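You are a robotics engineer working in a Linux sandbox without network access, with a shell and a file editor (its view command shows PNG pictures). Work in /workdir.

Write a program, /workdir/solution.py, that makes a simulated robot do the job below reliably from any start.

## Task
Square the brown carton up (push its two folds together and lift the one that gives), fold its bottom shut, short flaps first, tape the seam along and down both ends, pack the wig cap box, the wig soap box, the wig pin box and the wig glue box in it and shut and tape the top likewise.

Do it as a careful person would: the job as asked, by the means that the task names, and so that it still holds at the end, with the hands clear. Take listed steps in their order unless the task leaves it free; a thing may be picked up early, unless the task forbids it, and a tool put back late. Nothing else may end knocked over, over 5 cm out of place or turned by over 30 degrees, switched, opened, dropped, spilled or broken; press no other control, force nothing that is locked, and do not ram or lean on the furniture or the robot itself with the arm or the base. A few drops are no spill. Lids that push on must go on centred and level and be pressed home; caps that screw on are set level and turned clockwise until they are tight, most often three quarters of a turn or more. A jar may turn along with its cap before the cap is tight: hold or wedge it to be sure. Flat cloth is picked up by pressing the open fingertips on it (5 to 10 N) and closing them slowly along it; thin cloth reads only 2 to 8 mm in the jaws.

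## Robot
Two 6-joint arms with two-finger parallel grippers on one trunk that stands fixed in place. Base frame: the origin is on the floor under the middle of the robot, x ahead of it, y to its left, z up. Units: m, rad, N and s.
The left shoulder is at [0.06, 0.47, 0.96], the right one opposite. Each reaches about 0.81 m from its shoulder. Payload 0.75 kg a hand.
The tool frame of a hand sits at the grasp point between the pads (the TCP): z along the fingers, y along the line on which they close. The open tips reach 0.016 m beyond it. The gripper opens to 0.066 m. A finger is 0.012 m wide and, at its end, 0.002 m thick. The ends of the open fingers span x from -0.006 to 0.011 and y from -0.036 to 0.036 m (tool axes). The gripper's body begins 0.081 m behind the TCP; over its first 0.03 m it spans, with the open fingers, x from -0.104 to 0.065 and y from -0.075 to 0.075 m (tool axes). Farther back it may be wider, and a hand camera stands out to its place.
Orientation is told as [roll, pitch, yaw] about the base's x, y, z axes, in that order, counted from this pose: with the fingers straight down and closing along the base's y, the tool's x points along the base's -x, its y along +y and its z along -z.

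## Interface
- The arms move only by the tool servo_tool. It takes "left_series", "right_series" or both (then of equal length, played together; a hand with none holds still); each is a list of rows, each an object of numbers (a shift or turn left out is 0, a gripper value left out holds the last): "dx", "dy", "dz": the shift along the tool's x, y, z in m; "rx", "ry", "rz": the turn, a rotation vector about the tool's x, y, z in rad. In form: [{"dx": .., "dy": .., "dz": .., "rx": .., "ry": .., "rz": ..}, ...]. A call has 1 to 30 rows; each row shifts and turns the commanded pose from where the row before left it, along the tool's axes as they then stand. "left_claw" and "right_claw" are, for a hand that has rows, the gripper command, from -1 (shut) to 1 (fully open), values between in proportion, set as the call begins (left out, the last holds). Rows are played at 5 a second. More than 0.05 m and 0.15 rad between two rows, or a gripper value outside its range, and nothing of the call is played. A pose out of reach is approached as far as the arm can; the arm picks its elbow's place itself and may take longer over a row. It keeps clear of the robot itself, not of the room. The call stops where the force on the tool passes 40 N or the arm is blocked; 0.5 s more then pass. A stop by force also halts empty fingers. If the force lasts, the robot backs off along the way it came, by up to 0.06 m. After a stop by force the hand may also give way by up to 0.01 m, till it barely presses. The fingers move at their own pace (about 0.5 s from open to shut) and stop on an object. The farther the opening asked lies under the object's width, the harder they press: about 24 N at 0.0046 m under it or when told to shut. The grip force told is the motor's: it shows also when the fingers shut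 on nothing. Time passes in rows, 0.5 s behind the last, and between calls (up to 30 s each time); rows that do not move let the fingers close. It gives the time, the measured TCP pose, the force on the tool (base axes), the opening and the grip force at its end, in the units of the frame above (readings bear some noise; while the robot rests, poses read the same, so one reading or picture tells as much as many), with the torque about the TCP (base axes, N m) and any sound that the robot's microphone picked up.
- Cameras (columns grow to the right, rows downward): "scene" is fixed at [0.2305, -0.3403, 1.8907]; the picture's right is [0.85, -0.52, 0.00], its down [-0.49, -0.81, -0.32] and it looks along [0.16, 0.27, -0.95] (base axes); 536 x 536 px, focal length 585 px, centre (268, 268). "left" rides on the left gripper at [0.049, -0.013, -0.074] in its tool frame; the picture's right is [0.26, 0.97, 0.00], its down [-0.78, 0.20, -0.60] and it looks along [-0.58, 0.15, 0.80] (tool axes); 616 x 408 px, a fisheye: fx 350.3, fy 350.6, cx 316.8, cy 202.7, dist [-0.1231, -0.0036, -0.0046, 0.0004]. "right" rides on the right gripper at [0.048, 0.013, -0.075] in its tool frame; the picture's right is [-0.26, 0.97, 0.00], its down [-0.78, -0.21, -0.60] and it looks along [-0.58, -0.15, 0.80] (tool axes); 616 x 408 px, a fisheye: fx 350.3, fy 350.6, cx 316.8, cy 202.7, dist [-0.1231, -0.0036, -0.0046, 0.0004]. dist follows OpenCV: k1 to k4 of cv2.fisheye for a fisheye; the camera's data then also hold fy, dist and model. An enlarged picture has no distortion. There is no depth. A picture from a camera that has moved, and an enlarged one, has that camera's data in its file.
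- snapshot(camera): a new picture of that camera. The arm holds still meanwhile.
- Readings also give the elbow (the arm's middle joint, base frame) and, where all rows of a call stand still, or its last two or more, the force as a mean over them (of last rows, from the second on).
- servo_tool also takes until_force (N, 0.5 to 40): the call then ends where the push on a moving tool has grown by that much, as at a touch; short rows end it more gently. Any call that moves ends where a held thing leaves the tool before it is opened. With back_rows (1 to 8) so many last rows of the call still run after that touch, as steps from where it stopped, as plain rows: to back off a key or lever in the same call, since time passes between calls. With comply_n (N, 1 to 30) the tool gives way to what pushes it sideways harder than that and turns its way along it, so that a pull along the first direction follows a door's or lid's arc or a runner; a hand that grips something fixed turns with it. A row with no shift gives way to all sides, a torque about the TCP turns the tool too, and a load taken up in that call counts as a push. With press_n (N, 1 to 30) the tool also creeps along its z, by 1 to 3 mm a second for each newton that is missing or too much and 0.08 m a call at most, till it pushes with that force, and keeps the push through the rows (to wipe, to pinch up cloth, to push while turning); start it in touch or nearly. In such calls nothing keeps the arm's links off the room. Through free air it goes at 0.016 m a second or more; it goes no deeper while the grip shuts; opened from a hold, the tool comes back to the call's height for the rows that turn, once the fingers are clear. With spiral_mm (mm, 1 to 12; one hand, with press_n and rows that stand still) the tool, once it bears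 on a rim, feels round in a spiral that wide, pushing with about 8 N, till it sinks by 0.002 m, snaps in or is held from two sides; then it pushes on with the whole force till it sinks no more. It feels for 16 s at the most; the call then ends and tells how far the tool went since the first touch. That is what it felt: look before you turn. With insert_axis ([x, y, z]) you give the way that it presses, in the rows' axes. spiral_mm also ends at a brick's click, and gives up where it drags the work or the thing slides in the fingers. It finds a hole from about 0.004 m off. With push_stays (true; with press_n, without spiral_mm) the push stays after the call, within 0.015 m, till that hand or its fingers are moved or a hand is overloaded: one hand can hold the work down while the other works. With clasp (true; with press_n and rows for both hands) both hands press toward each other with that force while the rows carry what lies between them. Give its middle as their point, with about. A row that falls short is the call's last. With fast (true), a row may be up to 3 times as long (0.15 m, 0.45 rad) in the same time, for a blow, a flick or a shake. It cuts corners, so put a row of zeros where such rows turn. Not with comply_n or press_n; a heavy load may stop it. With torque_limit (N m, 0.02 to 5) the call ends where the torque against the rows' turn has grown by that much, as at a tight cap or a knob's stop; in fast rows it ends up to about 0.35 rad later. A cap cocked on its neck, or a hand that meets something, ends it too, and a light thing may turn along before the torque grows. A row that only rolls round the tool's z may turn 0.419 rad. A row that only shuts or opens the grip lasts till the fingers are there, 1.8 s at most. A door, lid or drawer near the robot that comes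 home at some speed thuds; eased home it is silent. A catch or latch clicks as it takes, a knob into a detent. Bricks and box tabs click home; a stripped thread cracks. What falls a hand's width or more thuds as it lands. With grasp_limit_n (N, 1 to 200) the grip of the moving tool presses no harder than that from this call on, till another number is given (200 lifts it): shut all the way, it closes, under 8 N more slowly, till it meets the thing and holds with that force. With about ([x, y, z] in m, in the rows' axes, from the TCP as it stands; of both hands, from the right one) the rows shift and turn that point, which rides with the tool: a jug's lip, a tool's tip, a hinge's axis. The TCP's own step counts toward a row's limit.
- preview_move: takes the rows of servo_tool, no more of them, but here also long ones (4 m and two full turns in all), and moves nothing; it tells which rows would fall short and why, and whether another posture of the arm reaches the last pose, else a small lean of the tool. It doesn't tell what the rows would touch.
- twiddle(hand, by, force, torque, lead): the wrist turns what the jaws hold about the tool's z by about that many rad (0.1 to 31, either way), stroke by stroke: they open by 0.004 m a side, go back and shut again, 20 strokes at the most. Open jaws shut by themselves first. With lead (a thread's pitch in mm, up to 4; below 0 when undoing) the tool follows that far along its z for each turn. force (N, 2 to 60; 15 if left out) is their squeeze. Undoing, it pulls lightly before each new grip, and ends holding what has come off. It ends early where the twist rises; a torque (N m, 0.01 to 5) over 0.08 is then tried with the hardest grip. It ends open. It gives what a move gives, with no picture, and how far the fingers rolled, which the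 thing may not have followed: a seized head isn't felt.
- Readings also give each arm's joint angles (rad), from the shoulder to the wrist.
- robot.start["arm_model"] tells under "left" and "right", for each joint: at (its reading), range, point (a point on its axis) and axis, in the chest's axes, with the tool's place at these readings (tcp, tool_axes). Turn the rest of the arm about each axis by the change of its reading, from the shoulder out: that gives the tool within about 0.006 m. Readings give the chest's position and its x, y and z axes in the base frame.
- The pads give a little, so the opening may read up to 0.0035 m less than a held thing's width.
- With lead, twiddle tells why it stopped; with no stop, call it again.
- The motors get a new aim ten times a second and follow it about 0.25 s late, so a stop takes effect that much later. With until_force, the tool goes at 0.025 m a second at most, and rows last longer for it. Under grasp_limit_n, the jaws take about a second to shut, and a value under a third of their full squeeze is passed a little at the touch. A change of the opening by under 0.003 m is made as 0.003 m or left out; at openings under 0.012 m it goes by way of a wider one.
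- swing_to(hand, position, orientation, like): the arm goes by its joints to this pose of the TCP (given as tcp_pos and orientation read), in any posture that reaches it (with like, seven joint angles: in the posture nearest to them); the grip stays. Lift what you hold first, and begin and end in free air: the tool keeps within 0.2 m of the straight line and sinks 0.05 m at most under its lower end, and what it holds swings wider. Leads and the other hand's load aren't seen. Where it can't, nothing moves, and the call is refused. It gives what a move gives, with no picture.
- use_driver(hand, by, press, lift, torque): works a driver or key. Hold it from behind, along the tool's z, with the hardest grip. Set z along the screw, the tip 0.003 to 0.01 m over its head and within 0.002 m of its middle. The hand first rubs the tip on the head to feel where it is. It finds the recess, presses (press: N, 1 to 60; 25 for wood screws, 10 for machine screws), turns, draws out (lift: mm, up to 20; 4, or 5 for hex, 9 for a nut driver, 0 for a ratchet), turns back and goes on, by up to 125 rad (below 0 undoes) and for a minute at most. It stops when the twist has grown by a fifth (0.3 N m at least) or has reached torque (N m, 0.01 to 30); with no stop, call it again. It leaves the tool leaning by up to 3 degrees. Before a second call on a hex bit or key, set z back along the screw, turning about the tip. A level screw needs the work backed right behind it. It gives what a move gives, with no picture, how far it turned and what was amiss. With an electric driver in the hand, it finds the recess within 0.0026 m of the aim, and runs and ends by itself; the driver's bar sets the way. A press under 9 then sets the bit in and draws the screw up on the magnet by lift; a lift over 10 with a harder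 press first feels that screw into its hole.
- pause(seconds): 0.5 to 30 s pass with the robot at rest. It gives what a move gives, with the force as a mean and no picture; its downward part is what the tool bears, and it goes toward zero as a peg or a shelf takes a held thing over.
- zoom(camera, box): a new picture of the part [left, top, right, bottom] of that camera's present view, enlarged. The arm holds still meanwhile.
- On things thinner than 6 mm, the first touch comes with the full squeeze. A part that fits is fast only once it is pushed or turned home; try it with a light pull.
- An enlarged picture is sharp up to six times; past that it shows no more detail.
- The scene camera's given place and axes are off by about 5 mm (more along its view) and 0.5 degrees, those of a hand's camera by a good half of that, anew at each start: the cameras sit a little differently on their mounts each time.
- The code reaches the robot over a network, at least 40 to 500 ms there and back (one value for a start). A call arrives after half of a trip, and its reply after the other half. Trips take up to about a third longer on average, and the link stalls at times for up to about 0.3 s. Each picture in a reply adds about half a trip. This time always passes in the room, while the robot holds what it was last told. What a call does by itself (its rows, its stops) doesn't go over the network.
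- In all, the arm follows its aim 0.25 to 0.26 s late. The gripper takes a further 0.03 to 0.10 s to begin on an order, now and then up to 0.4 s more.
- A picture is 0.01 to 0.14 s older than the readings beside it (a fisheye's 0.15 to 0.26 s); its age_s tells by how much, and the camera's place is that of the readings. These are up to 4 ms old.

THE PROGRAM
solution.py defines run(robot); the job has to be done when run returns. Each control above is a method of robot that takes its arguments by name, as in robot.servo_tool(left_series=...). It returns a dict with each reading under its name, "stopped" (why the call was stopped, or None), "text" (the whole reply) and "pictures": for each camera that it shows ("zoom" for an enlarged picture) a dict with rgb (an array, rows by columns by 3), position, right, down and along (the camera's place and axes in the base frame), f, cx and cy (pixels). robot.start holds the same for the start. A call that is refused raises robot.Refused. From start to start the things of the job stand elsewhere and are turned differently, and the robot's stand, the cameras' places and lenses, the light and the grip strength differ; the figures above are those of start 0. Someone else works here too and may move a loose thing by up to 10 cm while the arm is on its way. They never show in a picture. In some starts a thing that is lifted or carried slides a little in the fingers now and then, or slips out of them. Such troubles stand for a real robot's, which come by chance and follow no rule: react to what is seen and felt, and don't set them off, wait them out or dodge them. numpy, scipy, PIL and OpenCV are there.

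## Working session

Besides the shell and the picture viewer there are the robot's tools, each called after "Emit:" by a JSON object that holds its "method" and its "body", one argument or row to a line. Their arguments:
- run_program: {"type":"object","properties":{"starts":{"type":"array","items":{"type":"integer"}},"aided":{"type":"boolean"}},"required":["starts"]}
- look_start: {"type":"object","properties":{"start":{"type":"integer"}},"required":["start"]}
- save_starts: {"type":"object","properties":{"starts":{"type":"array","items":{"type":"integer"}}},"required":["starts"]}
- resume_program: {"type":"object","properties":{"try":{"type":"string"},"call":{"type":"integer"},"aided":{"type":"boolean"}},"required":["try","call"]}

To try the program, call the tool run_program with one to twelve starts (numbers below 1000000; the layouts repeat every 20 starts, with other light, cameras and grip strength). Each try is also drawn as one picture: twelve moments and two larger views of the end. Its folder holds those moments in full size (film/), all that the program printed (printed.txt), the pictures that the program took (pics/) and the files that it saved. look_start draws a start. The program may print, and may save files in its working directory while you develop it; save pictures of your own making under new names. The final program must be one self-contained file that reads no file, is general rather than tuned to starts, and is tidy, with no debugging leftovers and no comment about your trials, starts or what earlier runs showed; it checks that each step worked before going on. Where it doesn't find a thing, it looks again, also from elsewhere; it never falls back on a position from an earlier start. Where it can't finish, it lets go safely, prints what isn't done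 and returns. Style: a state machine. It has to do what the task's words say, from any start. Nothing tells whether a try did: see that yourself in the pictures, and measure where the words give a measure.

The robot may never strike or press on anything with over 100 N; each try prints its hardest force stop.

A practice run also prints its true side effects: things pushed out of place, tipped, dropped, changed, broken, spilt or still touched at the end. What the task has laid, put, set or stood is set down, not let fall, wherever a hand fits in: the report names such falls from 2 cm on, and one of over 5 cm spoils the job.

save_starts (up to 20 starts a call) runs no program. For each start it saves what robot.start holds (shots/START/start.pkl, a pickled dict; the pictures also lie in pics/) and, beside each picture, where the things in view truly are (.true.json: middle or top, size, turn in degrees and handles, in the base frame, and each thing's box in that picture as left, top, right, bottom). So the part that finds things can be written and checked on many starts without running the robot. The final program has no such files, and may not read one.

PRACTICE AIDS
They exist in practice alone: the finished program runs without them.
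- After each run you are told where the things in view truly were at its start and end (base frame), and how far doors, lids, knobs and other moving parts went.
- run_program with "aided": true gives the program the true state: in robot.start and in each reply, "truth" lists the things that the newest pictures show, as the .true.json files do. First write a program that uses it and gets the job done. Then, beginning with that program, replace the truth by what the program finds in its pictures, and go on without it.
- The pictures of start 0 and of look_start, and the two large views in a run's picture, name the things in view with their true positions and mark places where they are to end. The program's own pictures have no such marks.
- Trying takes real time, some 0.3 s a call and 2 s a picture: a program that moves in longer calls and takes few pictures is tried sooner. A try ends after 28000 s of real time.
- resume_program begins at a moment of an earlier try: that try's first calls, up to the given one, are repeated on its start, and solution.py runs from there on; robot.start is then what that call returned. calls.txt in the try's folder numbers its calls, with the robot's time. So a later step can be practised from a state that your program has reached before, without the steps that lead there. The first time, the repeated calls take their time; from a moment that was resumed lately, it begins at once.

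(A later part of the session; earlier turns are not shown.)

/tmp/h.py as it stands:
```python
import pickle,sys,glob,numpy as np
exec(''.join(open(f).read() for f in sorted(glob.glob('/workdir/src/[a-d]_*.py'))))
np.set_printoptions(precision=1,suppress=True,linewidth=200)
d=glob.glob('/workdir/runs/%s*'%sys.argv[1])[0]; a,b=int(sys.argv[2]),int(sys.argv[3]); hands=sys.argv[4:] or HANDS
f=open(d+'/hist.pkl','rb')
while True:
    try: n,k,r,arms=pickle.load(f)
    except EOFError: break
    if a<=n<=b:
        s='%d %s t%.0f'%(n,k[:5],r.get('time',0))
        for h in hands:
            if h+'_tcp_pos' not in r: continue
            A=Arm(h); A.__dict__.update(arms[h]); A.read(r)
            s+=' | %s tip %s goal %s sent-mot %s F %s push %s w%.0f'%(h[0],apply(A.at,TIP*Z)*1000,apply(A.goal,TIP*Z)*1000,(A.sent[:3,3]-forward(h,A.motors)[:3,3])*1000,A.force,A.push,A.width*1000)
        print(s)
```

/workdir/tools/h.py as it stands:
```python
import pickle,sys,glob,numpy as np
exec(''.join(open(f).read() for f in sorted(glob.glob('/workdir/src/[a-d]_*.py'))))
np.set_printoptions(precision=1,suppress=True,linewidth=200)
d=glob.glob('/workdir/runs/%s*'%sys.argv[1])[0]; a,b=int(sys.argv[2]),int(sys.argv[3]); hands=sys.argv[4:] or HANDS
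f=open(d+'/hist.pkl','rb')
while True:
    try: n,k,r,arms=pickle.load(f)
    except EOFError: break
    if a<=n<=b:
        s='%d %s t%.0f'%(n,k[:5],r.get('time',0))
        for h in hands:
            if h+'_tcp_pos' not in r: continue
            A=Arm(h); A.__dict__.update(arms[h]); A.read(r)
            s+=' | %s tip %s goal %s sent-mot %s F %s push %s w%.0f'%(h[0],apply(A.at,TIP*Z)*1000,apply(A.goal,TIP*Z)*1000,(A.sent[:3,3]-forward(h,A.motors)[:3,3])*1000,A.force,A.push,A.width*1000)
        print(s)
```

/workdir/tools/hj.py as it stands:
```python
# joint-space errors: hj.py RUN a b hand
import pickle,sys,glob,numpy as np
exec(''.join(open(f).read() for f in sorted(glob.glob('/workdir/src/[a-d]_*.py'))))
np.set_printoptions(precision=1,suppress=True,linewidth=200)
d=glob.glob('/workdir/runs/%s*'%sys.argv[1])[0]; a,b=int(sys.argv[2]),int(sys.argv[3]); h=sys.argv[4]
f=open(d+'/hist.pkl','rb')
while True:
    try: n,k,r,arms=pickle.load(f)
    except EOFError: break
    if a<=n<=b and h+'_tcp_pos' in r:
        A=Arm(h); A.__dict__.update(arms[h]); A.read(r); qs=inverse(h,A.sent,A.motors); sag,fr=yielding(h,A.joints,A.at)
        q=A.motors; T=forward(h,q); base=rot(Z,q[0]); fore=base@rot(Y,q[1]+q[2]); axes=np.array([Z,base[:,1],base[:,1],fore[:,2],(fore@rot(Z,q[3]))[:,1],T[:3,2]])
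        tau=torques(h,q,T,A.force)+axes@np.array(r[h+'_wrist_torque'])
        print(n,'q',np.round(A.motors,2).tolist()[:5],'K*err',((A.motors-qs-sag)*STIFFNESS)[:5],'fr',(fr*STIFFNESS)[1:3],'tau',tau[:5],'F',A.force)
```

Emit:
{"method": "run_program", "body": {
  "starts": [23,26,21,30,25,37,34,28],
  "aided": true
}}

```text
start 23: the program ran to its end; ended at 335 s after 176 calls; force stops 3, the hardest at 42 N; side effects: none; picture: runs/100_start23/film.png
truly, at the start (base frame, m): brown carton middle [0.5, 0.265, 0.742], turned -90.0 degrees; wig cap box middle [0.386, -0.088, 0.761], turned -92.0 degrees; brown carton inside top [0.455, 0.265, 0.818], turned -90.0 degrees; wig soap box middle [0.472, -0.087, 0.76], turned -90.0 degrees; wig pin box middle [0.554, -0.087, 0.758], turned -89.0 degrees; wig glue box middle [0.626, -0.086, 0.759], turned -87.0 degrees; brown carton front bottom flap middle [0.411, 0.265, 0.742], turned to 0.0 degrees (shut 90.0, open 0.0); brown carton left bottom flap middle [0.415, 0.3, 0.748], turned to 0.0 degrees (shut 90.0, open 0.0); brown carton back bottom flap middle [0.411, 0.115, 0.751], turned to 0.0 degrees (shut 90.0, open 0.0); brown carton left wall middle [0.5, 0.3, 0.748], turned to 2.0 degrees (shut 90.0, open 0.0); brown carton back wall middle [0.5, 0.115, 0.751], turned to 178.0 degrees (shut 90.0, open 0.0); brown carton left top flap middle [0.585, 0.3, 0.748], turned to 0.0 degrees (shut 90.0, open 0.0); brown carton front top flap middle [0.589, 0.265, 0.742], turned to 0.0 degrees (shut 90.0, open 0.0); brown carton back top flap middle [0.589, 0.115, 0.751], turned to 0.0 degrees (shut 90.0, open 0.0); order tray middle [0.506, -0.087, 0.745], turned -90.0 degrees; red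 tape gun middle [0.502, 0.509, 0.773], turned -2.0 degrees
truly, at the end (base frame, m): brown carton middle [0.42, 0.173, 0.742], turned -83.0 degrees; wig cap box middle [0.385, -0.089, 0.761], turned -92.0 degrees; brown carton inside top [0.376, 0.168, 0.818], turned -83.0 degrees; wig soap box middle [0.472, -0.088, 0.76], turned -90.0 degrees; wig pin box middle [0.554, -0.087, 0.758], turned -88.0 degrees; wig glue box middle [0.626, -0.086, 0.759], turned -87.0 degrees; brown carton back bottom flap middle [0.348, 0.027, 0.805], turned to 1.1 degrees (shut 90.0, open 0.0); brown carton right bottom flap middle [0.356, -0.015, 0.772], turned to 0.3 degrees (shut 90.0, open 0.0); brown carton left bottom flap middle [0.331, 0.205, 0.775], turned to 0.3 degrees (shut 90.0, open 0.0); brown carton left wall middle [0.415, 0.215, 0.776], turned to 23.7 degrees (shut 90.0, open 0.0); brown carton back wall middle [0.436, 0.037, 0.806], turned to 156.3 degrees (shut 90.0, open 0.0); brown carton right wall middle [0.441, -0.005, 0.772], turned to 23.7 degrees (shut 90.0, open 0.0); brown carton left top flap middle [0.5, 0.225, 0.776], turned to -0.8 degrees (shut 90.0, open 0.0); order tray middle [0.506, -0.088, 0.745], turned -89.0 degrees; brown carton front bottom flap middle [0.332, 0.163, 0.742], turned to 1.0 degrees (shut 90.0, open 0.0); brown carton back top flap middle [0.524, 0.047, 0.806], turned to 0.1 degrees (shut 90.0, open 0.0)
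truly, parts that move: brown carton front bottom flap turns from 90 (shut) to 0 (open) degrees: 0 at the start, 0 to 1 on the way, 1 at the end; brown carton left bottom flap turns from 90 (shut) to 0 (open) degrees: 0 at the start, 0 to 0.3 on the way, 0.3 at the end; brown carton back bottom flap turns from 90 (shut) to 0 (open) degrees: 0 at the start, 0 to 4.1 on the way, 1.1 at the end; brown carton left wall turns from 90 (shut) to 0 (open) degrees: 2 at the start, 2 to 66.9 on the way, 23.7 at the end; brown carton back wall turns from 90 (shut) to 0 (open) degrees: 178 at the start, 113.1 to 178 on the way, 156.3 at the end; brown carton left top flap turns from 90 (shut) to 0 (open) degrees: 0 at the start, -0.9 to 0 on the way, -0.8 at the end; brown carton front top flap turns from 90 (shut) to 0 (open) degrees: 0 at the start, 0 to 1.4 on the way, 1 at the end; brown carton back top flap turns from 90 (shut) to 0 (open) degrees: 0 at the start, 0 to 0.1 on the way, 0.1 at the end
Stopped before 'square_up' (last trouble: a move was stopped: stopped in row 3 (left hand): the force on the tool passed its limit at 42 N (the readings are from after the stop); the commanded pose is now the measured one). Not done: shutting and taping the bottom, packing the wig cap box, packing the wig soap box, packing the wig pin box, packing the wig glue box, shutting and taping the top.
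END square_up 0 4

start 26: the program ran to its end; ended at 833 s after 478 calls; force stops 1, the hardest at 40 N; side effects: wig soap box was let fall 2 cm into its place; picture: runs/100_start26/film.png
truly, at the start (base frame, m): wig cap box middle [0.219, -0.114, 0.761], turned -91.0 degrees; brown carton inside top [0.306, 0.265, 0.818], turned -90.0 degrees; wig soap box middle [0.305, -0.112, 0.76], turned -89.0 degrees; wig pin box middle [0.387, -0.109, 0.758], turned -87.0 degrees; wig glue box middle [0.459, -0.107, 0.759], turned -86.0 degrees; order tray middle [0.339, -0.111, 0.745], turned -88.0 degrees; brown carton right wall middle [0.35, 0.08, 0.744], turned to 2.0 degrees (shut 90.0, open 0.0); brown carton back wall middle [0.35, 0.115, 0.751], turned to 178.0 degrees (shut 90.0, open 0.0); brown carton right bottom flap middle [0.265, 0.08, 0.744], turned to -0.0 degrees (shut 90.0, open 0.0); brown carton back top flap middle [0.439, 0.115, 0.751], turned to 0.0 degrees (shut 90.0, open 0.0); brown carton back bottom flap middle [0.261, 0.115, 0.751], turned to 0.0 degrees (shut 90.0, open 0.0); red tape gun middle [0.362, 0.507, 0.773], turned -2.0 degrees; brown carton left wall middle [0.35, 0.3, 0.748], turned to 2.0 degrees (shut 90.0, open 0.0); brown carton left top flap middle [0.435, 0.3, 0.748], turned to 0.0 degrees (shut 90.0, open 0.0); brown carton left bottom flap middle [0.265, 0.3, 0.748], turned to 0.0 degrees (shut 90.0, open 0.0); packing tray middle [0.367, 0.507, 0.745], turned -92.0 degrees
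truly, at the end (base frame, m): brown carton middle [0.361, 0.135, 0.792], turned 6.0 degrees; wig cap box middle [0.372, 0.067, 0.761], turned -87.0 degrees; brown carton inside top [0.369, 0.059, 0.748], turned 6.0 degrees; wig soap box middle [0.439, 0.078, 0.763], turned -89.0 degrees; wig pin box middle [0.387, -0.109, 0.758], turned -87.0 degrees; wig glue box middle [0.459, -0.107, 0.759], turned -86.0 degrees; brown carton back top flap middle [0.382, -0.039, 0.875], turned to -34.1 degrees (shut 90.0, open 0.0); order tray middle [0.339, -0.111, 0.745], turned -88.0 degrees; brown carton back wall middle [0.38, -0.017, 0.792], turned to 91.5 degrees (shut 90.0, open 0.0); brown carton back bottom flap middle [0.376, 0.021, 0.742], turned to 90.3 degrees (shut 90.0, open 0.0); brown carton left top flap middle [0.259, 0.048, 0.877], turned to 0.1 degrees (shut 90.0, open 0.0); brown carton right top flap middle [0.482, 0.07, 0.877], turned to 0.0 degrees (shut 90.0, open 0.0); brown carton left wall middle [0.259, 0.048, 0.792], turned to 88.5 degrees (shut 90.0, open 0.0); brown carton right wall middle [0.482, 0.07, 0.792], turned to 88.5 degrees (shut 90.0, open 0.0); brown carton left bottom flap middle [0.297, 0.052, 0.746], turned to 90.9 degrees (shut 90.0, open 0.0); brown carton right bottom flap middle [0.444, 0.065, 0.746], turned to 90.1 degrees (shut 90.0, open 0.0)
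truly, parts that move: brown carton right wall turns from 90 (shut) to 0 (open) degrees: 2 at the start, 2 to 135 on the way, 88.5 at the end; brown carton back wall turns from 90 (shut) to 0 (open) degrees: 178 at the start, 45 to 178 on the way, 91.5 at the end; brown carton right bottom flap turns from 90 (shut) to 0 (open) degrees: -0 at the start, -0 to 151.8 on the way, 90.1 at the end; brown carton back top flap turns from 90 (shut) to 0 (open) degrees: 0 at the start, -69.7 to 3.2 on the way, -34.1 at the end; brown carton back bottom flap turns from 90 (shut) to 0 (open) degrees: 0 at the start, -24.8 to 90.4 on the way, 90.3 at the end; brown carton left wall turns from 90 (shut) to 0 (open) degrees: 2 at the start, 2 to 135 on the way, 88.5 at the end; brown carton left top flap turns from 90 (shut) to 0 (open) degrees: 0 at the start, 0 to 0.1 on the way, 0.1 at the end; brown carton left bottom flap turns from 90 (shut) to 0 (open) degrees: 0 at the start, 0 to 150.2 on the way, 90.9 at the end
END look 1 2

start 21: the program ran to its end; ended at 1603 s after 834 calls; force stops 0; side effects: none; picture: runs/100_start21/film.png
truly, at the start (base frame, m): brown carton middle [0.35, 0.165, 0.742], turned -90.0 degrees; wig cap box middle [0.233, -0.265, 0.761], turned -90.0 degrees; brown carton inside top [0.305, 0.165, 0.818], turned -90.0 degrees; wig soap box middle [0.319, -0.262, 0.76], turned -89.0 degrees; wig pin box middle [0.401, -0.259, 0.758], turned -87.0 degrees; wig glue box middle [0.473, -0.256, 0.759], turned -86.0 degrees; order tray middle [0.353, -0.261, 0.745], turned -88.0 degrees; brown carton left wall middle [0.35, 0.2, 0.748], turned to 2.0 degrees (shut 90.0, open 0.0); brown carton left bottom flap middle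 [0.265, 0.2, 0.748], turned to 0.0 degrees (shut 90.0, open 0.0); brown carton front bottom flap middle [0.261, 0.165, 0.742], turned to 0.0 degrees (shut 90.0, open 0.0); brown carton back wall middle [0.35, 0.015, 0.751], turned to 178.0 degrees (shut 90.0, open 0.0); brown carton back bottom flap middle [0.261, 0.015, 0.751], turned to 0.0 degrees (shut 90.0, open 0.0); brown carton left top flap middle [0.435, 0.2, 0.748], turned to 0.0 degrees (shut 90.0, open 0.0); brown carton front top flap middle [0.439, 0.165, 0.742], turned to 0.0 degrees (shut 90.0, open 0.0); brown carton right wall middle [0.35, -0.02, 0.744], turned to 2.0 degrees (shut 90.0, open 0.0); brown carton back top flap middle [0.439, 0.015, 0.751], turned to 0.0 degrees (shut 90.0, open 0.0)
truly, at the end (base frame, m): brown carton middle [0.352, 0.176, 0.792], turned 30.0 degrees; red tape gun middle [0.331, 0.436, 0.773], turned 5.0 degrees; brown carton left top flap middle [0.329, 0.075, 0.839], turned to 90.0 degrees (shut 90.0, open 0.0); brown carton front top flap middle [0.371, 0.143, 0.843], turned to 90.3 degrees (shut 90.0, open 0.0); brown carton back top flap middle [0.416, 0.079, 0.843], turned to 90.3 degrees (shut 90.0, open 0.0); brown carton left wall middle [0.297, 0.054, 0.792], turned to 87.4 degrees (shut 90.0, open 0.0); packing tray middle [0.361, 0.442, 0.745], turned -89.0 degrees; brown carton right top flap middle [0.458, 0.147, 0.839], turned to 90.0 degrees (shut 90.0, open 0.0); order tray middle [0.353, -0.261, 0.745], turned -88.0 degrees; brown carton back wall middle [0.435, 0.046, 0.792], turned to 92.6 degrees (shut 90.0, open 0.0); brown carton right wall middle [0.49, 0.167, 0.792], turned to 87.4 degrees (shut 90.0, open 0.0)
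truly, parts that move: brown carton left wall turns from 90 (shut) to 0 (open) degrees: 2 at the start, 2 to 135 on the way, 87.4 at the end; brown carton left bottom flap turns from 90 (shut) to 0 (open) degrees: 0 at the start, 0 to 147.6 on the way, 89.7 at the end; brown carton front bottom flap turns from 90 (shut) to 0 (open) degrees: 0 at the start, -2.4 to 90.3 on the way, 90 at the end; brown carton back wall turns from 90 (shut) to 0 (open) degrees: 178 at the start, 45 to 178 on the way, 92.6 at the end; brown carton back bottom flap turns from 90 (shut) to 0 (open) degrees: 0 at the start, -12.1 to 90.3 on the way, 90 at the end; brown carton left top flap turns from 90 (shut) to 0 (open) degrees: 0 at the start, -0.1 to 146.4 on the way, 90 at the end; brown carton front top flap turns from 90 (shut) to 0 (open) degrees: 0 at the start, -72.8 to 90.4 on the way, 90.3 at the end; brown carton right wall turns from 90 (shut) to 0 (open) degrees: 2 at the start, 2 to 135 on the way, 87.4 at the end
Stopped before 'tape' (last trouble: None). Not done: shutting and taping the top.
END tape 1 0

start 30: the program ran to its end; ended at 1153 s after 597 calls; force stops 0; side effects: wig soap box was let fall 2 cm into its place; picture: runs/100_start30/film.png
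truly, at the start (base frame, m): brown carton middle [0.346, 0.193, 0.742], turned -92.0 degrees; wig cap box middle [0.242, -0.18, 0.761], turned -96.0 degrees; brown carton inside top [0.301, 0.195, 0.818], turned -92.0 degrees; wig soap box middle [0.328, -0.186, 0.76], turned -95.0 degrees; wig pin box middle [0.41, -0.192, 0.758], turned -93.0 degrees; wig glue box middle [0.482, -0.197, 0.759], turned -92.0 degrees; brown carton left top flap middle [0.432, 0.225, 0.748], turned to 0.0 degrees (shut 90.0, open 0.0); brown carton left wall middle [0.347, 0.228, 0.748], turned to 2.0 degrees (shut 90.0, open 0.0); brown carton front top flap middle [0.435, 0.19, 0.742], turned to 0.0 degrees (shut 90.0, open 0.0); brown carton left bottom flap middle [0.262, 0.231, 0.748], turned to 0.0 degrees (shut 90.0, open 0.0); brown carton front bottom flap middle [0.257, 0.196, 0.742], turned to 0.0 degrees (shut 90.0, open 0.0); brown carton back bottom flap middle [0.252, 0.047, 0.751], turned to 0.0 degrees (shut 90.0, open 0.0); brown carton back wall middle [0.34, 0.043, 0.751], turned to 178.0 degrees (shut 90.0, open 0.0); order tray middle [0.362, -0.189, 0.745], turned -94.0 degrees; carton leaflet middle [0.678, 0.158, 0.873], turned -96.0 degrees; brown carton back top flap middle [0.429, 0.04, 0.751], turned to 0.0 degrees (shut 90.0, open 0.0)
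truly, at the end (base frame, m): brown carton middle [0.355, 0.172, 0.792], turned 29.0 degrees; brown carton left top flap middle [0.328, 0.069, 0.839], turned to 90.7 degrees (shut 90.0, open 0.0); brown carton right top flap middle [0.457, 0.142, 0.839], turned to 90.6 degrees (shut 90.0, open 0.0); brown carton left wall middle [0.295, 0.051, 0.792], turned to 89.8 degrees (shut 90.0, open 0.0); brown carton right wall middle [0.49, 0.161, 0.792], turned to 89.8 degrees (shut 90.0, open 0.0); brown carton back top flap middle [0.412, 0.072, 0.843], turned to 90.4 degrees (shut 90.0, open 0.0); brown carton front top flap middle [0.373, 0.139, 0.843], turned to 90.3 degrees (shut 90.0, open 0.0); order tray middle [0.362, -0.189, 0.745], turned -94.0 degrees; brown carton back wall middle [0.43, 0.039, 0.792], turned to 90.2 degrees (shut 90.0, open 0.0); red tape gun middle [0.348, 0.494, 0.773], turned -10.0 degrees; carton leaflet middle [0.678, 0.158, 0.873], turned -96.0 degrees; packing tray middle [0.362, 0.49, 0.745], turned -101.0 degrees
truly, parts that move: brown carton left top flap turns from 90 (shut) to 0 (open) degrees: 0 at the start, -0.1 to 146.3 on the way, 90.7 at the end; brown carton left wall turns from 90 (shut) to 0 (open) degrees: 2 at the start, 2 to 135 on the way, 89.8 at the end; brown carton front top flap turns from 90 (shut) to 0 (open) degrees: 0 at the start, -70 to 90.4 on the way, 90.3 at the end; brown carton left bottom flap turns from 90 (shut) to 0 (open) degrees: 0 at the start, 0 to 154.6 on the way, 89.7 at the end; brown carton front bottom flap turns from 90 (shut) to 0 (open) degrees: 0 at the start, 0 to 90.6 on the way, 90 at the end; brown carton back bottom flap turns from 90 (shut) to 0 (open) degrees: 0 at the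 start, -29.4 to 90.6 on the way, 90 at the end; brown carton back wall turns from 90 (shut) to 0 (open) degrees: 178 at the start, 45 to 178 on the way, 90.2 at the end; brown carton back top flap turns from 90 (shut) to 0 (open) degrees: 0 at the start, -79 to 90.4 on the way, 90.4 at the end
END done 2 0

start 25: the program ran to its end; ended at 1241 s after 592 calls; force stops 0; side effects: none; picture: runs/100_start25/film.png
truly, at the start (base frame, m): brown carton middle [0.45, 0.165, 0.742], turned -90.0 degrees; wig cap box middle [0.342, -0.246, 0.761], turned -95.0 degrees; brown carton inside top [0.405, 0.165, 0.818], turned -90.0 degrees; wig soap box middle [0.428, -0.249, 0.76], turned -93.0 degrees; wig pin box middle [0.51, -0.253, 0.758], turned -92.0 degrees; wig glue box middle [0.582, -0.256, 0.759], turned -90.0 degrees; brown carton front bottom flap middle [0.361, 0.165, 0.742], turned to 0.0 degrees (shut 90.0, open 0.0); brown carton left bottom flap middle [0.365, 0.2, 0.748], turned to 0.0 degrees (shut 90.0, open 0.0); brown carton back bottom flap middle [0.361, 0.015, 0.751], turned to 0.0 degrees (shut 90.0, open 0.0); brown carton left wall middle [0.45, 0.2, 0.748], turned to 2.0 degrees (shut 90.0, open 0.0); brown carton back wall middle [0.45, 0.015, 0.751], turned to 178.0 degrees (shut 90.0, open 0.0); brown carton left top flap middle [0.535, 0.2, 0.748], turned to 0.0 degrees (shut 90.0, open 0.0); brown carton front top flap middle [0.539, 0.165, 0.742], turned to 0.0 degrees (shut 90.0, open 0.0); order tray middle [0.462, -0.251, 0.745], turned -93.0 degrees; brown carton back top flap middle [0.539, 0.015, 0.751], turned to 0.0 degrees (shut 90.0, open 0.0); red tape gun middle [0.466, 0.413, 0.773],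 turned -1.0 degrees
truly, at the end (base frame, m): brown carton middle [0.346, 0.172, 0.792], turned 30.0 degrees; red tape gun middle [0.456, 0.408, 0.773], turned 0.0 degrees; brown carton left top flap middle [0.322, 0.071, 0.839], turned to 90.0 degrees (shut 90.0, open 0.0); packing tray middle [0.47, 0.413, 0.745], turned -91.0 degrees; brown carton right top flap middle [0.452, 0.142, 0.839], turned to 90.0 degrees (shut 90.0, open 0.0); brown carton left wall middle [0.29, 0.051, 0.792], turned to 87.4 degrees (shut 90.0, open 0.0); brown carton right wall middle [0.484, 0.163, 0.792], turned to 87.4 degrees (shut 90.0, open 0.0); brown carton front top flap middle [0.365, 0.139, 0.843], turned to 90.3 degrees (shut 90.0, open 0.0); brown carton back top flap middle [0.409, 0.075, 0.843], turned to 90.3 degrees (shut 90.0, open 0.0); brown carton back wall middle [0.428, 0.042, 0.792], turned to 92.6 degrees (shut 90.0, open 0.0); order tray middle [0.462, -0.251, 0.745], turned -93.0 degrees; carton leaflet middle [0.794, 0.115, 0.873], turned -91.0 degrees
truly, parts that move: brown carton front bottom flap turns from 90 (shut) to 0 (open) degrees: 0 at the start, 0 to 90.4 on the way, 90 at the end; brown carton left bottom flap turns from 90 (shut) to 0 (open) degrees: 0 at the start, 0 to 149.1 on the way, 89.7 at the end; brown carton back bottom flap turns from 90 (shut) to 0 (open) degrees: 0 at the start, -13.2 to 90.4 on the way, 90 at the end; brown carton left wall turns from 90 (shut) to 0 (open) degrees: 2 at the start, 2 to 135 on the way, 87.4 at the end; brown carton back wall turns from 90 (shut) to 0 (open) degrees: 178 at the start, 45 to 178 on the way, 92.6 at the end; brown carton left top flap turns from 90 (shut) to 0 (open) degrees: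 0 at the start, 0 to 146.5 on the way, 90 at the end; brown carton front top flap turns from 90 (shut) to 0 (open) degrees: 0 at the start, -64.1 to 90.4 on the way, 90.3 at the end; brown carton back top flap turns from 90 (shut) to 0 (open) degrees: 0 at the start, -77.6 to 90.3 on the way, 90.3 at the end
END done 2 0

start 37: the program ran to its end; ended at 1004 s after 577 calls; force stops 0; side effects: none; picture: runs/100_start37/film.png
truly, at the start (base frame, m): brown carton middle [0.35, 0.165, 0.742], turned -90.0 degrees; wig cap box middle [0.231, -0.233, 0.761], turned -102.0 degrees; brown carton inside top [0.305, 0.165, 0.818], turned -90.0 degrees; wig soap box middle [0.316, -0.248, 0.76], turned -101.0 degrees; wig pin box middle [0.396, -0.262, 0.758], turned -99.0 degrees; wig glue box middle [0.467, -0.274, 0.759], turned -97.0 degrees; brown carton back bottom flap middle [0.261, 0.015, 0.751], turned to 0.0 degrees (shut 90.0, open 0.0); brown carton front bottom flap middle [0.261, 0.165, 0.742], turned to 0.0 degrees (shut 90.0, open 0.0); brown carton left bottom flap middle [0.265, 0.2, 0.748], turned to 0.0 degrees (shut 90.0, open 0.0); brown carton back wall middle [0.35, 0.015, 0.751], turned to 178.0 degrees (shut 90.0, open 0.0); brown carton right bottom flap middle [0.265, -0.02, 0.744], turned to -0.0 degrees (shut 90.0, open 0.0); brown carton left wall middle [0.35, 0.2, 0.748], turned to 2.0 degrees (shut 90.0, open 0.0); order tray middle [0.349, -0.254, 0.745], turned -100.0 degrees; brown carton back top flap middle [0.439, 0.015, 0.751], turned to 0.0 degrees (shut 90.0, open 0.0); brown carton front top flap middle [0.439, 0.165, 0.742], turned to 0.0 degrees (shut 90.0, open 0.0); brown carton left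 top flap middle [0.435, 0.2, 0.748], turned to 0.0 degrees (shut 90.0, open 0.0)
truly, at the end (base frame, m): brown carton middle [0.347, 0.168, 0.792], turned 30.0 degrees; red tape gun middle [0.346, 0.4, 0.773], turned 1.0 degrees; brown carton left top flap middle [0.324, 0.067, 0.839], turned to 90.0 degrees (shut 90.0, open 0.0); brown carton right top flap middle [0.453, 0.139, 0.839], turned to 90.0 degrees (shut 90.0, open 0.0); brown carton left wall middle [0.292, 0.047, 0.792], turned to 87.4 degrees (shut 90.0, open 0.0); brown carton right wall middle [0.485, 0.159, 0.792], turned to 87.4 degrees (shut 90.0, open 0.0); packing tray middle [0.36, 0.398, 0.745], turned -91.0 degrees; brown carton front top flap middle [0.366, 0.135, 0.843], turned to 90.3 degrees (shut 90.0, open 0.0); brown carton back top flap middle [0.411, 0.071, 0.843], turned to 90.3 degrees (shut 90.0, open 0.0); brown carton back wall middle [0.43, 0.038, 0.792], turned to 92.6 degrees (shut 90.0, open 0.0); order tray middle [0.349, -0.253, 0.745], turned -100.0 degrees; carton leaflet middle [0.685, 0.125, 0.873], turned -98.0 degrees
truly, parts that move: brown carton back bottom flap turns from 90 (shut) to 0 (open) degrees: 0 at the start, -12.2 to 90.4 on the way, 90 at the end; brown carton front bottom flap turns from 90 (shut) to 0 (open) degrees: 0 at the start, -1.4 to 90.4 on the way, 90 at the end; brown carton left bottom flap turns from 90 (shut) to 0 (open) degrees: 0 at the start, 0 to 150.4 on the way, 89.7 at the end; brown carton back wall turns from 90 (shut) to 0 (open) degrees: 178 at the start, 45 to 178 on the way, 92.6 at the end; brown carton right bottom flap turns from 90 (shut) to 0 (open) degrees: -0 at the start, -0 to 148.8 on the way, 89.9 at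 the end; brown carton left wall turns from 90 (shut) to 0 (open) degrees: 2 at the start, 2 to 135 on the way, 87.4 at the end; brown carton back top flap turns from 90 (shut) to 0 (open) degrees: 0 at the start, -75.8 to 90.3 on the way, 90.3 at the end; brown carton front top flap turns from 90 (shut) to 0 (open) degrees: 0 at the start, -69.1 to 90.4 on the way, 90.3 at the end
END done 2 0

start 34: the program ran to its end; ended at 1190 s after 556 calls; force stops 0; side effects: none; picture: runs/100_start34/film.png
truly, at the start (base frame, m): brown carton middle [0.5, 0.115, 0.742], turned -90.0 degrees; wig cap box middle [0.378, -0.249, 0.761], turned -89.0 degrees; brown carton inside top [0.455, 0.115, 0.818], turned -90.0 degrees; wig soap box middle [0.464, -0.244, 0.76], turned -87.0 degrees; wig pin box middle [0.546, -0.24, 0.758], turned -86.0 degrees; wig glue box middle [0.618, -0.236, 0.759], turned -84.0 degrees; brown carton left bottom flap middle [0.415, 0.15, 0.748], turned to 0.0 degrees (shut 90.0, open 0.0); brown carton front bottom flap middle [0.411, 0.115, 0.742], turned to 0.0 degrees (shut 90.0, open 0.0); brown carton back bottom flap middle [0.411, -0.035, 0.751], turned to 0.0 degrees (shut 90.0, open 0.0); brown carton left wall middle [0.5, 0.15, 0.748], turned to 2.0 degrees (shut 90.0, open 0.0); brown carton back wall middle [0.5, -0.035, 0.751], turned to 178.0 degrees (shut 90.0, open 0.0); brown carton left top flap middle [0.585, 0.15, 0.748], turned to 0.0 degrees (shut 90.0, open 0.0); brown carton front top flap middle [0.589, 0.115, 0.742], turned to 0.0 degrees (shut 90.0, open 0.0); brown carton back top flap middle [0.589, -0.035, 0.751], turned to 0.0 degrees (shut 90.0, open 0.0); red tape gun middle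 [0.502, 0.378, 0.773], turned 1.0 degrees; order tray middle [0.498, -0.243, 0.745], turned -87.0 degrees
truly, at the end (base frame, m): brown carton middle [0.349, 0.171, 0.792], turned 31.0 degrees; wig cap box middle [0.38, 0.12, 0.76], turned -59.0 degrees; wig soap box middle [0.44, 0.158, 0.763], turned -57.0 degrees; wig pin box middle [0.321, 0.083, 0.761], turned -56.0 degrees; wig glue box middle [0.375, 0.121, 0.792], turned -58.0 degrees; brown carton front top flap middle [0.337, 0.19, 0.874], turned to -35.6 degrees (shut 90.0, open 0.0); brown carton back top flap middle [0.445, 0.024, 0.874], turned to -35.3 degrees (shut 90.0, open 0.0); brown carton left top flap middle [0.328, 0.07, 0.84], turned to 89.0 degrees (shut 90.0, open 0.0); brown carton left wall middle [0.296, 0.049, 0.792], turned to 87.5 degrees (shut 90.0, open 0.0); brown carton right top flap middle [0.455, 0.144, 0.842], turned to 85.6 degrees (shut 90.0, open 0.0); brown carton back wall middle [0.434, 0.043, 0.792], turned to 92.5 degrees (shut 90.0, open 0.0); red tape gun middle [0.496, 0.379, 0.773], turned 2.0 degrees; brown carton right wall middle [0.487, 0.165, 0.792], turned to 87.5 degrees (shut 90.0, open 0.0); brown carton left bottom flap middle [0.328, 0.07, 0.745], turned to 89.7 degrees (shut 90.0, open 0.0); packing tray middle [0.506, 0.378, 0.745], turned -89.0 degrees; brown carton back bottom flap middle [0.414, 0.075, 0.742], turned to 90.0 degrees (shut 90.0, open 0.0)
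truly, parts that move: brown carton left bottom flap turns from 90 (shut) to 0 (open) degrees: 0 at the start, 0 to 151 on the way, 89.7 at the end; brown carton front bottom flap turns from 90 (shut) to 0 (open) degrees: 0 at the start, 0 to 90.4 on the way, 90 at the end; brown carton back bottom flap turns from 90 (shut) to 0 (open) degrees: 0 at the start, -29.8 to 90.4 on the way, 90 at the end; brown carton left wall turns from 90 (shut) to 0 (open) degrees: 2 at the start, 2 to 135 on the way, 87.5 at the end; brown carton back wall turns from 90 (shut) to 0 (open) degrees: 178 at the start, 45 to 178 on the way, 92.5 at the end; brown carton left top flap turns from 90 (shut) to 0 (open) degrees: 0 at the start, -0.4 to 146.5 on the way, 89 at the end; brown carton front top flap turns from 90 (shut) to 0 (open) degrees: 0 at the start, -71.5 to 5 on the way, -35.6 at the end; brown carton back top flap turns from 90 (shut) to 0 (open) degrees: 0 at the start, -71.2 to 4.2 on the way, -35.3 at the end
Stopped before 'tuck_in' (last trouble: a move was stopped: stopped in row 3 (right hand): the held thing left the tool; the commanded pose is now the measured one). Not done: shutting and taping the top.
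END tuck_in 1 0

start 28: the program ran to its end; ended at 1064 s after 628 calls; force stops 1, the hardest at 40 N; side effects: wig soap box was let fall 2 cm into its place; picture: runs/100_start28/film.png
truly, at the start (base frame, m): brown carton middle [0.45, 0.215, 0.742], turned -90.0 degrees; wig cap box middle [0.336, -0.218, 0.761], turned -80.0 degrees; brown carton inside top [0.405, 0.215, 0.818], turned -90.0 degrees; wig soap box middle [0.42, -0.2, 0.76], turned -78.0 degrees; wig pin box middle [0.5, -0.182, 0.758], turned -77.0 degrees; wig glue box middle [0.571, -0.167, 0.759], turned -75.0 degrees; order tray middle [0.454, -0.193, 0.745], turned -78.0 degrees; brown carton right bottom flap middle [0.365, 0.03, 0.744], turned to -0.0 degrees (shut 90.0, open 0.0); brown carton back bottom flap middle [0.361, 0.065, 0.751], turned to 0.0 degrees (shut 90.0, open 0.0); brown carton back wall middle [0.45, 0.065, 0.751], turned to 178.0 degrees (shut 90.0, open 0.0); brown carton front bottom flap middle [0.361, 0.215, 0.742], turned to 0.0 degrees (shut 90.0, open 0.0); brown carton left bottom flap middle [0.365, 0.25, 0.748], turned to 0.0 degrees (shut 90.0, open 0.0); brown carton left wall middle [0.45, 0.25, 0.748], turned to 2.0 degrees (shut 90.0, open 0.0); brown carton back top flap middle [0.539, 0.065, 0.751], turned to 0.0 degrees (shut 90.0, open 0.0); brown carton left top flap middle [0.535, 0.25, 0.748], turned to 0.0 degrees (shut 90.0, open 0.0); brown carton front top flap middle [0.539, 0.215, 0.742], turned to 0.0 degrees (shut 90.0, open 0.0)
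truly, at the end (base frame, m): brown carton middle [0.337, 0.176, 0.792], turned 28.0 degrees; brown carton right top flap middle [0.441, 0.142, 0.839], turned to 90.0 degrees (shut 90.0, open 0.0); brown carton left top flap middle [0.31, 0.076, 0.839], turned to 90.0 degrees (shut 90.0, open 0.0); brown carton right wall middle [0.475, 0.161, 0.792], turned to 87.8 degrees (shut 90.0, open 0.0); brown carton left wall middle [0.276, 0.057, 0.792], turned to 87.8 degrees (shut 90.0, open 0.0); brown carton front top flap middle [0.355, 0.142, 0.843], turned to 90.3 degrees (shut 90.0, open 0.0); red tape gun middle [0.446, 0.479, 0.773], turned -7.0 degrees; brown carton back top flap middle [0.396, 0.076, 0.843], turned to 90.3 degrees (shut 90.0, open 0.0); packing tray middle [0.462, 0.476, 0.745], turned -98.0 degrees; brown carton back wall middle [0.414, 0.042, 0.792], turned to 92.2 degrees (shut 90.0, open 0.0); order tray middle [0.454, -0.192, 0.745], turned -78.0 degrees; carton leaflet middle [0.792, 0.179, 0.873], turned -82.0 degrees
truly, parts that move: brown carton right bottom flap turns from 90 (shut) to 0 (open) degrees: -0 at the start, -0.1 to 152 on the way, 89.8 at the end; brown carton back bottom flap turns from 90 (shut) to 0 (open) degrees: 0 at the start, -5.9 to 90.4 on the way, 90 at the end; brown carton back wall turns from 90 (shut) to 0 (open) degrees: 178 at the start, 45 to 178 on the way, 92.2 at the end; brown carton front bottom flap turns from 90 (shut) to 0 (open) degrees: 0 at the start, -0.1 to 90.4 on the way, 90 at the end; brown carton left bottom flap turns from 90 (shut) to 0 (open) degrees: 0 at the start, 0 to 147.4 on the way, 89.7 at the end; brown carton left wall turns from 90 (shut) to 0 (open) degrees: 2 at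 the start, 2 to 135 on the way, 87.8 at the end; brown carton back top flap turns from 90 (shut) to 0 (open) degrees: 0 at the start, -73.8 to 90.3 on the way, 90.3 at the end; brown carton left top flap turns from 90 (shut) to 0 (open) degrees: 0 at the start, 0 to 146.4 on the way, 90 at the end
END done 2 0
```

```bash
cd /workdir; for s in 30 25 37 28; do python3 tools/sl.py 100_start$s | tr '\n' ' ' | cut -c1-1500; echo; done
```

```text
===== 100_start30  survey@0 look@51  drag@58 look@64  square_up@72 look@89  stand_up@96 look@104 {391,102,866 az36 co89 -22,-1,0,2 q0.08 !TRUE 389,101,866 az35 co90 -8,0,0,0}  short_flaps@112 look@121  tuck_in@128 look@136  long_flaps@145 look@154  fetch@161 HELD -44,-21,15 132,1 q0.89  tape@191  put_back@222 HELD -45,-21,15 130,-3 q0.90 inspect@247 {391,106,866 az36 co91 83,92,66,87 q0.07 !TRUE 391,103,866 az36 co90 91,94,91,94} tape [1. 1. 1.]  turn_over@254 look@263  turn_over@272 look@280 travel left 11.4 2  shift@289 look@296  spread@305 look@313  pack@320 count@338  pack@344 count@364  pack@370 count@390  pack@396 count@415 look@421  shift@427 look@434  short_flaps@443 look@452  tuck_in@459 look@467 {392,109,792 az31 co91 -36,81,-33,81 q0.10 !TRUE 390,107,792 az32 co90 -39,85,-34,89}  tuck_in@474 look@482  long_flaps@489 look@498  fetch@505 HELD -58,-21,22 132,-1 q0.86  tape@535  put_back@565 HELD -60,-22,24 129,-3 q0.85 inspect@590 {394,107,792 az30 co91 56,84,71,87 q0.07 !TRUE 392,106,792 az29 co90 90,91,90,91} tape [0.6667 1.     1.    ] **END done taped 2 [] t1153** 

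===== 100_start25  survey@0 look@51  drag@58 look@64  square_up@72 look@87  stand_up@94 look@102  short_flaps@110 look@119  tuck_in@126 look@133  long_flaps@142 look@151  fetch@158 HELD -59,-15,20 132,0 q0.88  tape@188  put_back@219 HELD -62,-16,20 131,-5 q0.90 inspect@244 tape [1. 1. 1.]  turn_over@251 look@261  turn_over@270 look@278  shift@287 look@294  spread@303 look@311  pack@318 count@336  pack@342 count@360  pack@366 count@384  pack@390 count@408 look@414  shift@420 look@427  short_flaps@436 look@445  tuck_in@452 look@460  tuck_in@467 look@475  long_flaps@482 look@491  fetch@498 **refused** HELD -44,-17,12 132,0 q0.88  tape@528  put_back@558 **refused** HELD -47,-17,13 133,-2 q0.90 inspect@583 tape [1. 1. 1.] **END done taped 2 [] t1240** 

===== 100_start37  survey@0 look@51  drag@58 look@64  square_up@72 look@87  stand_up@95 look@104  short_flaps@112 look@121  tuck_in@128 look@137  long_flaps@145 look@154 {393,112,866 az35 co92 53,100,54,97 q0.11 !TRUE 390,111,866 az35 co92 51,92,52,90}  fetch@161 HELD -45,-21,13 130,0 q0.91  tape@191  put_back@220 HELD -46,-21,13 129,-3 q0.91 inspect@245 tape [1. 1. 1.]  turn_over@252 look@262  turn_over@271 look@279 travel left 13.4 2  shift@288 look@295  spread@304 look@312  pack@319 count@338  pack@344 count@363  pack@369 count@387  pack@393 count@411 look@417  shift@423 look@430  short_flaps@439 look@448  tuck_in@455 look@463  long_flaps@470 look@479  fetch@486 HELD -44,-21,16 130,0 q0.88  tape@516  put_back@545 HELD -45,-22,17 130,-4 q0.87 inspect@570 {391,106,792 az30 co90 57,84,72,85 q0.08 !TRUE 389,103,792 az30 co87 90,90,90,90} tape [1. 1. 1.] **END done taped 2 [] t1004** 

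===== 100_start28  survey@0 look@51 {460,140,746 az90 co2 0,0,0,0 q0.07 !TRUE 450,140,746 az90 co2 0,0,0,0}  drag@58 look@64 {401,138,746 az87 co2 0,0,0,0 q0.06 !TRUE 393,137,746 az88 co2 0,0,0,0}  square_up@72 **TROUBLE a move was stopped: stopped in row 9 (right hand): force at 40 N (the** retreat@82 look@85  square_up@92 **TROUBLE the fingertips don't bear on the folds** retreat@104 look@107  square_up@114 look@129  stand_up@136 look@144  short_flaps@152 look@161 {384,106,866 az37 co93 -1,51,-2,53 q0.13 !TRUE 377,106,866 az36 co92 -1,51,0,52}  tuck_in@168 look@175  long_flaps@184 look@193 {385,106,866 az36 co92 53,90,53,92 q0.12 !TRUE 378,104,866 az36 co92 51,89,52,92}  fetch@200 HELD -45,-18,17 132,0 q0.89  tape@232  put_back@261 HELD -47,-18,18 131,-4 q0.89 inspect@286 {385,107,866 az36 co94 90,90,90,90 q0.09 !TRUE 378,106,866 az36 co92 90,91,90,92} tape [1. 1. 1.]  turn_over@293 look@303 {398,108,856 az37 co92 90,90,90,90 q0.07 !TRUE 391,108,853 az37 co92 90,90,90,92}  turn_over@312 look@320 travel left 14.4 2  shift@329 look@336 {387,-1,792 az5 co88 1,0,-2,2 q0.11 !TRUE 380,-1,792 az4 co88 0,0,0,0}  spread@345 look@353  pack@360 count@379  pack@385 count@405  pack@411 count@430  pack@436 count@462 look@468  shift@474 look@481 {387,106,792 az31 co88 -36,-1,-35,1 q0.11 !TRUE 380,105,792 az31 co88 -36,0,-35,0}  short_flaps@490 look@499 {387,103,792 az31 co88 -34,58,-39,52 q0.11 !TRUE 379,104,792 az31 co88 -36,58,-35,53}  tuck_in@506 look@514  long_flaps@521 look@530 {380,
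```

```bash
cd /workdir; C=1 S=1 P=1 python3 tools/sl.py 100_start23 | grep -v -E "^  (left|right) \([0-9], [0-9]+\) cost" | cut -c1-210
```

```text
===== 100_start23 
survey@0 
  calibrated 4742 8051 [([-0.05, -0.12,  0.41,  0.1 ,  0.73, -1.57,  0.22, -0.15, -0.06,  0.51, -0.11, -0.01]), ([ 0.12,  0.14,  0.18, -0.36,  1.42, -2.81, -2.19,  3.18,  5 
look@51 
drag@58 
  left 0 cost 0.4 gap 91 graze inf travel left 1.3 2 
look@64 
square_up@72 
  left (15, -1, 8) cost 2.4 gap 28 graze 6 travel left 1.3 2 
  right (0, 1, 8) cost 3.7 gap 9 graze 32 travel right 1.3 2 
  table {'left': ([-2.1, 11.4, -1.5]), 'right': ([ -1.6, -12.5,  -0.9])} 
  [84] pressed L m 0,0,0 w0 R m 1,1,-1 w0 | true 410,211,746 az86 ez 10,-1,0 co2 fl 0,0,0,0 **TROUBLE a move was stopped: stopped in row 6 (right hand): force at 40 N (the** 
retreat@85 
look@88 
square_up@95 
  left (15, -1, 8) cost 2.2 gap 21 graze 6 travel left 1.3 2 
  right (0, 1, 8) cost 2.9 gap 12 graze 32 travel right 1.1 2 
  table {'left': ([-2. ,  9.1, -1.4]), 'right': ([  1. , -13.5,  -0.6])} 
  [105] pressed L m -5,-19,0 w0 R m -25,33,15 w0 | true 411,198,746 az87 ez 10,0,0 co2 fl 0,0,0,0 **TROUBLE the fingertips don't bear on the folds** 
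retreat@105 
look@108 
drag@115 
  left 0 cost 0.5 gap 91 graze inf travel left 1.3 2 
look@121 
square_up@128 
  left (15, -1, 8) cost 2.5 gap 25 graze 6 travel left 1.3 2 
  right (0, 1, 8) cost 2.9 gap 12 graze 32 travel right 1.3 2 
  table {'left': ([-2.7, 11. , -1.5]), 'right': ([ -0.3, -12.1,  -0.6])} 
  [139] pressed L m 0,0,0 w0 R m 1,0,-4 w0 | true 412,216,747 az88 ez 10,0,0 co2 fl 0,0,0,0 
  span 368.9 363.5 {'left': ([-2.7, 11. , -1.5]), 'right': ([ 0.4, 11.3, -0.6])} 
  [140] opening L m -1,1,-1 w0 R m 0,1,1 w0 | true 411,210,784 az88 ez 10,0,0 co22 fl 0,0,0,0 **TROUBLE a move was stopped: stopped in row 11 (left hand): force at 40 N (the** 
retreat@142 HEARD thud 
look@145 
square_up@152 
  left (35, 1, 8) cost 7.3 gap 15 graze 1 travel left 1.3 2 
  right (10, 1, 0) cost 27.8 gap -17 graze 30 travel right 1.3 2 
  table {'left': ([-2.1, -2. ,  0.7]), 'right': ([0., 0., 0.])} **TROUBLE a move was stopped: stopped in row 3 (left hand): force at 42 N (the ** 
retreat@159 
look@162 
```

```bash
cd /workdir; grep -E "SEEN|\.\. call" runs/100_start23/log.txt | cut -c1-200 | tail -14; python3 tools/h.py 100_start23 80 85 | cut -c1-260;  python3 tools/h.py 100_start23 139 142 | cut -c1-260; python3 tools/hj.py 100_start23 84 85 2>&1 | cut -c1-220
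```

```text
  SEEN 492,192,746 az90 ez 10,0,0 co2 fl 0,0,0,0 q0.08 152,152 | true 500,190,746 az90 ez 10,0,0 co2 fl 0,0,0,0
  SEEN 401,204,746 az86 ez 10,-1,0 co2 fl 0,0,0,0 q0.09 206,40 | true 409,203,746 az86 ez 10,-1,0 co2 fl 0,0,0,0
  .. call 85 servo_tool ['stopped in row 6 (right hand): the force on the tool passed its limit at 40 N (the readings are from after the stop); the commanded pose is now the measured one']
  SEEN 406,212,746 az86 ez 10,-1,0 co2 fl 0,0,0,0 q0.08 165,165,70,8 | true 413,212,746 az87 ez 10,-1,0 co2 fl 0,0,0,0
  SEEN 406,195,746 az86 ez 10,-1,0 co2 fl 0,0,0,0 q0.07 138,138,34,18 | true 411,195,746 az88 ez 10,0,0 co2 fl 0,0,0,0
  SEEN 405,208,746 az88 ez 10,0,0 co2 fl 0,0,0,0 q0.09 188,148 | true 412,207,746 az88 ez 10,0,0 co2 fl 0,0,0,0
  .. call 142 servo_tool ['stopped in row 11 (left hand): the force on the tool passed its limit at 40 N (the readings are from after the stop); the commanded pose is now the measured one']
  .. call 145 servo_tool ['heard: thud']
  SEEN 422,101,774 az99 ez 10,2,0 co24 fl 0,0,0,0 q0.08 171,156,10,7 | true 427,100,774 az99 ez 10,2,0 co24 fl 1,-1,0,0
  .. call 159 servo_tool ['stopped in row 3 (left hand): the force on the tool passed its limit at 42 N (the readings are from after the stop); the commanded pose is now the measured one']
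  SEEN 422,105,774 az96 ez 10,1,0 co24 fl 0,0,0,0 q0.09 188,187,7,5 | true 428,105,774 az97 ez 10,1,0 co24 fl 1,-1,0,0
80 servo t112 | l tip [411.6 404.7 740.3] goal [411.8 404.8 740.2] sent-mot [-1.7  0.3 -2.8] F [-1.1  3.1 14.4] push [-0. -0. -8.] w0 | r tip [388.3   0.8 746.2] goal [387.9   1.5 747.3] sent-mot [1.9 2.2 5.7] F [3.9 3.7 4.3] push [0. 0. 0.] w0
81 servo t113 | l tip [411.6 404.7 740.3] goal [411.8 404.8 740.2] sent-mot [-1.7  0.3 -2.8] F [-0.6  2.2 13.2] push [-0. -0. -8.] w0 | r tip [387.2   2.3 748. ] goal [387.9   1.5 747.3] sent-mot [3.9 3.9 7.8] F [-13.1 -13.3   4.5] push [0. 0. 0.] w0
82 servo t114 | l tip [411.6 404.7 740.3] goal [411.8 404.8 740.2] sent-mot [-1.7  0.3 -2.8] F [-1.   3.  13.8] push [-0. -0. -8.] w0 | r tip [387.2  -0.  745.2] goal [387.9   1.5 747.3] sent-mot [3.1 2.7 6.9] F [2.1 2.1 3.8] push [0. 0. 0.] w0
83 servo t117 | l tip [411.6 404.8 740.2] goal [411.8 404.8 740.2] sent-mot [-1.7  0.2 -2.7] F [-0.3  1.1 12.4] push [-0. -0. -8.] w0 | r tip [393.1  24.6 745.5] goal [389.8  30.2 747.3] sent-mot [-1.4 10.   8.5] F [-13.8 -21.4   8.2] push [0. 0. 0.] w0
84 servo t118 | l tip [411.5 404.5 740.2] goal [411.8 404.8 740.2] sent-mot [-10.3 -26.4  -2.2] F [-4.1 25.5 11.4] push [ -1.4 -24.   -7.5] w0 | r tip [390.2  25.6 746. ] goal [389.4  25.  747.3] sent-mot [-15.1  36.8  49.5] F [  6.  -16.7  -6.9] push [ 1.4 24
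85 servo t120 | l tip [413.1 404.8 756.5] goal [410.9 391.5 815.5] sent-mot [  0.1 -29.3  70.8] F [0.1 0.4 5.3] push [ -0.7 -12.7  -2.6] w0 | r tip [390.2  25.2 741.8] goal [389.4  25.  743. ] sent-mot [-5.9 16.6 28.8] F [-0.8 -2.7  0.6] push [ 0.7 12.7 -5.4] 
139 servo t243 | l tip [407.9 409.2 740.2] goal [407.8 409.5 740.3] sent-mot [-10.3 -28.1  -1.6] F [-2.4 28.6 10.5] push [ -0.5 -26.   -7.6] w0 | r tip [400.7  30.  742.3] goal [399.8  29.8 746.1] sent-mot [-21.6  42.6  55. ] F [ 12.1 -14.   -8.7] push [ 0.5 2
140 servo t248 | l tip [406.7 397.  814.2] goal [407.4 396.2 815.5] sent-mot [  2.7 -15.7  12.3] F [-0.8 14.  -7.6] push [ -0.2 -12.7  -2.6] w0 | r tip [400.1  30.5 742.5] goal [399.8  29.8 741.8] sent-mot [-7.9 19.3 27.7] F [15.4  2.3 -0.8] push [ 0.2 12.7 -5
141 servo t255 | l tip [402.8 234.6 793.5] goal [401.3 184.8 882.8] sent-mot [  6.4 -13.8  26.3] F [ -0.2   9.  -15.2] push [-0.  -5.   0.2] w0 | r tip [403.5   8.  886.6] goal [399.2  11.2 888.8] sent-mot [-6.   6.   8.7] F [ 7.1 -1.   6.3] push [ 0.   5.  -0
142 servo t258 | l tip [424.  229.7 867.8] goal [401.3 184.8 882.8] sent-mot [-20.6 -54.1  36.8] F [0.4 2.3 5. ] push [-0.  -5.   0.2] w0 | r tip [421.  -12.2 880.5] goal [399.2  11.2 888.8] sent-mot [-23.   28.7  37. ] F [-2.5 -3.5 -1.2] push [ 0.   5.  -0.2]
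Traceback (most recent call last):
  File "/workdir/tools/hj.py", line 5, in <module>
    d=glob.glob('/workdir/runs/%s*'%sys.argv[1])[0]; a,b=int(sys.argv[2]),int(sys.argv[3]); h=sys.argv[4]
                                                                                              ~~~~~~~~^^^
IndexError: list index out of range
```

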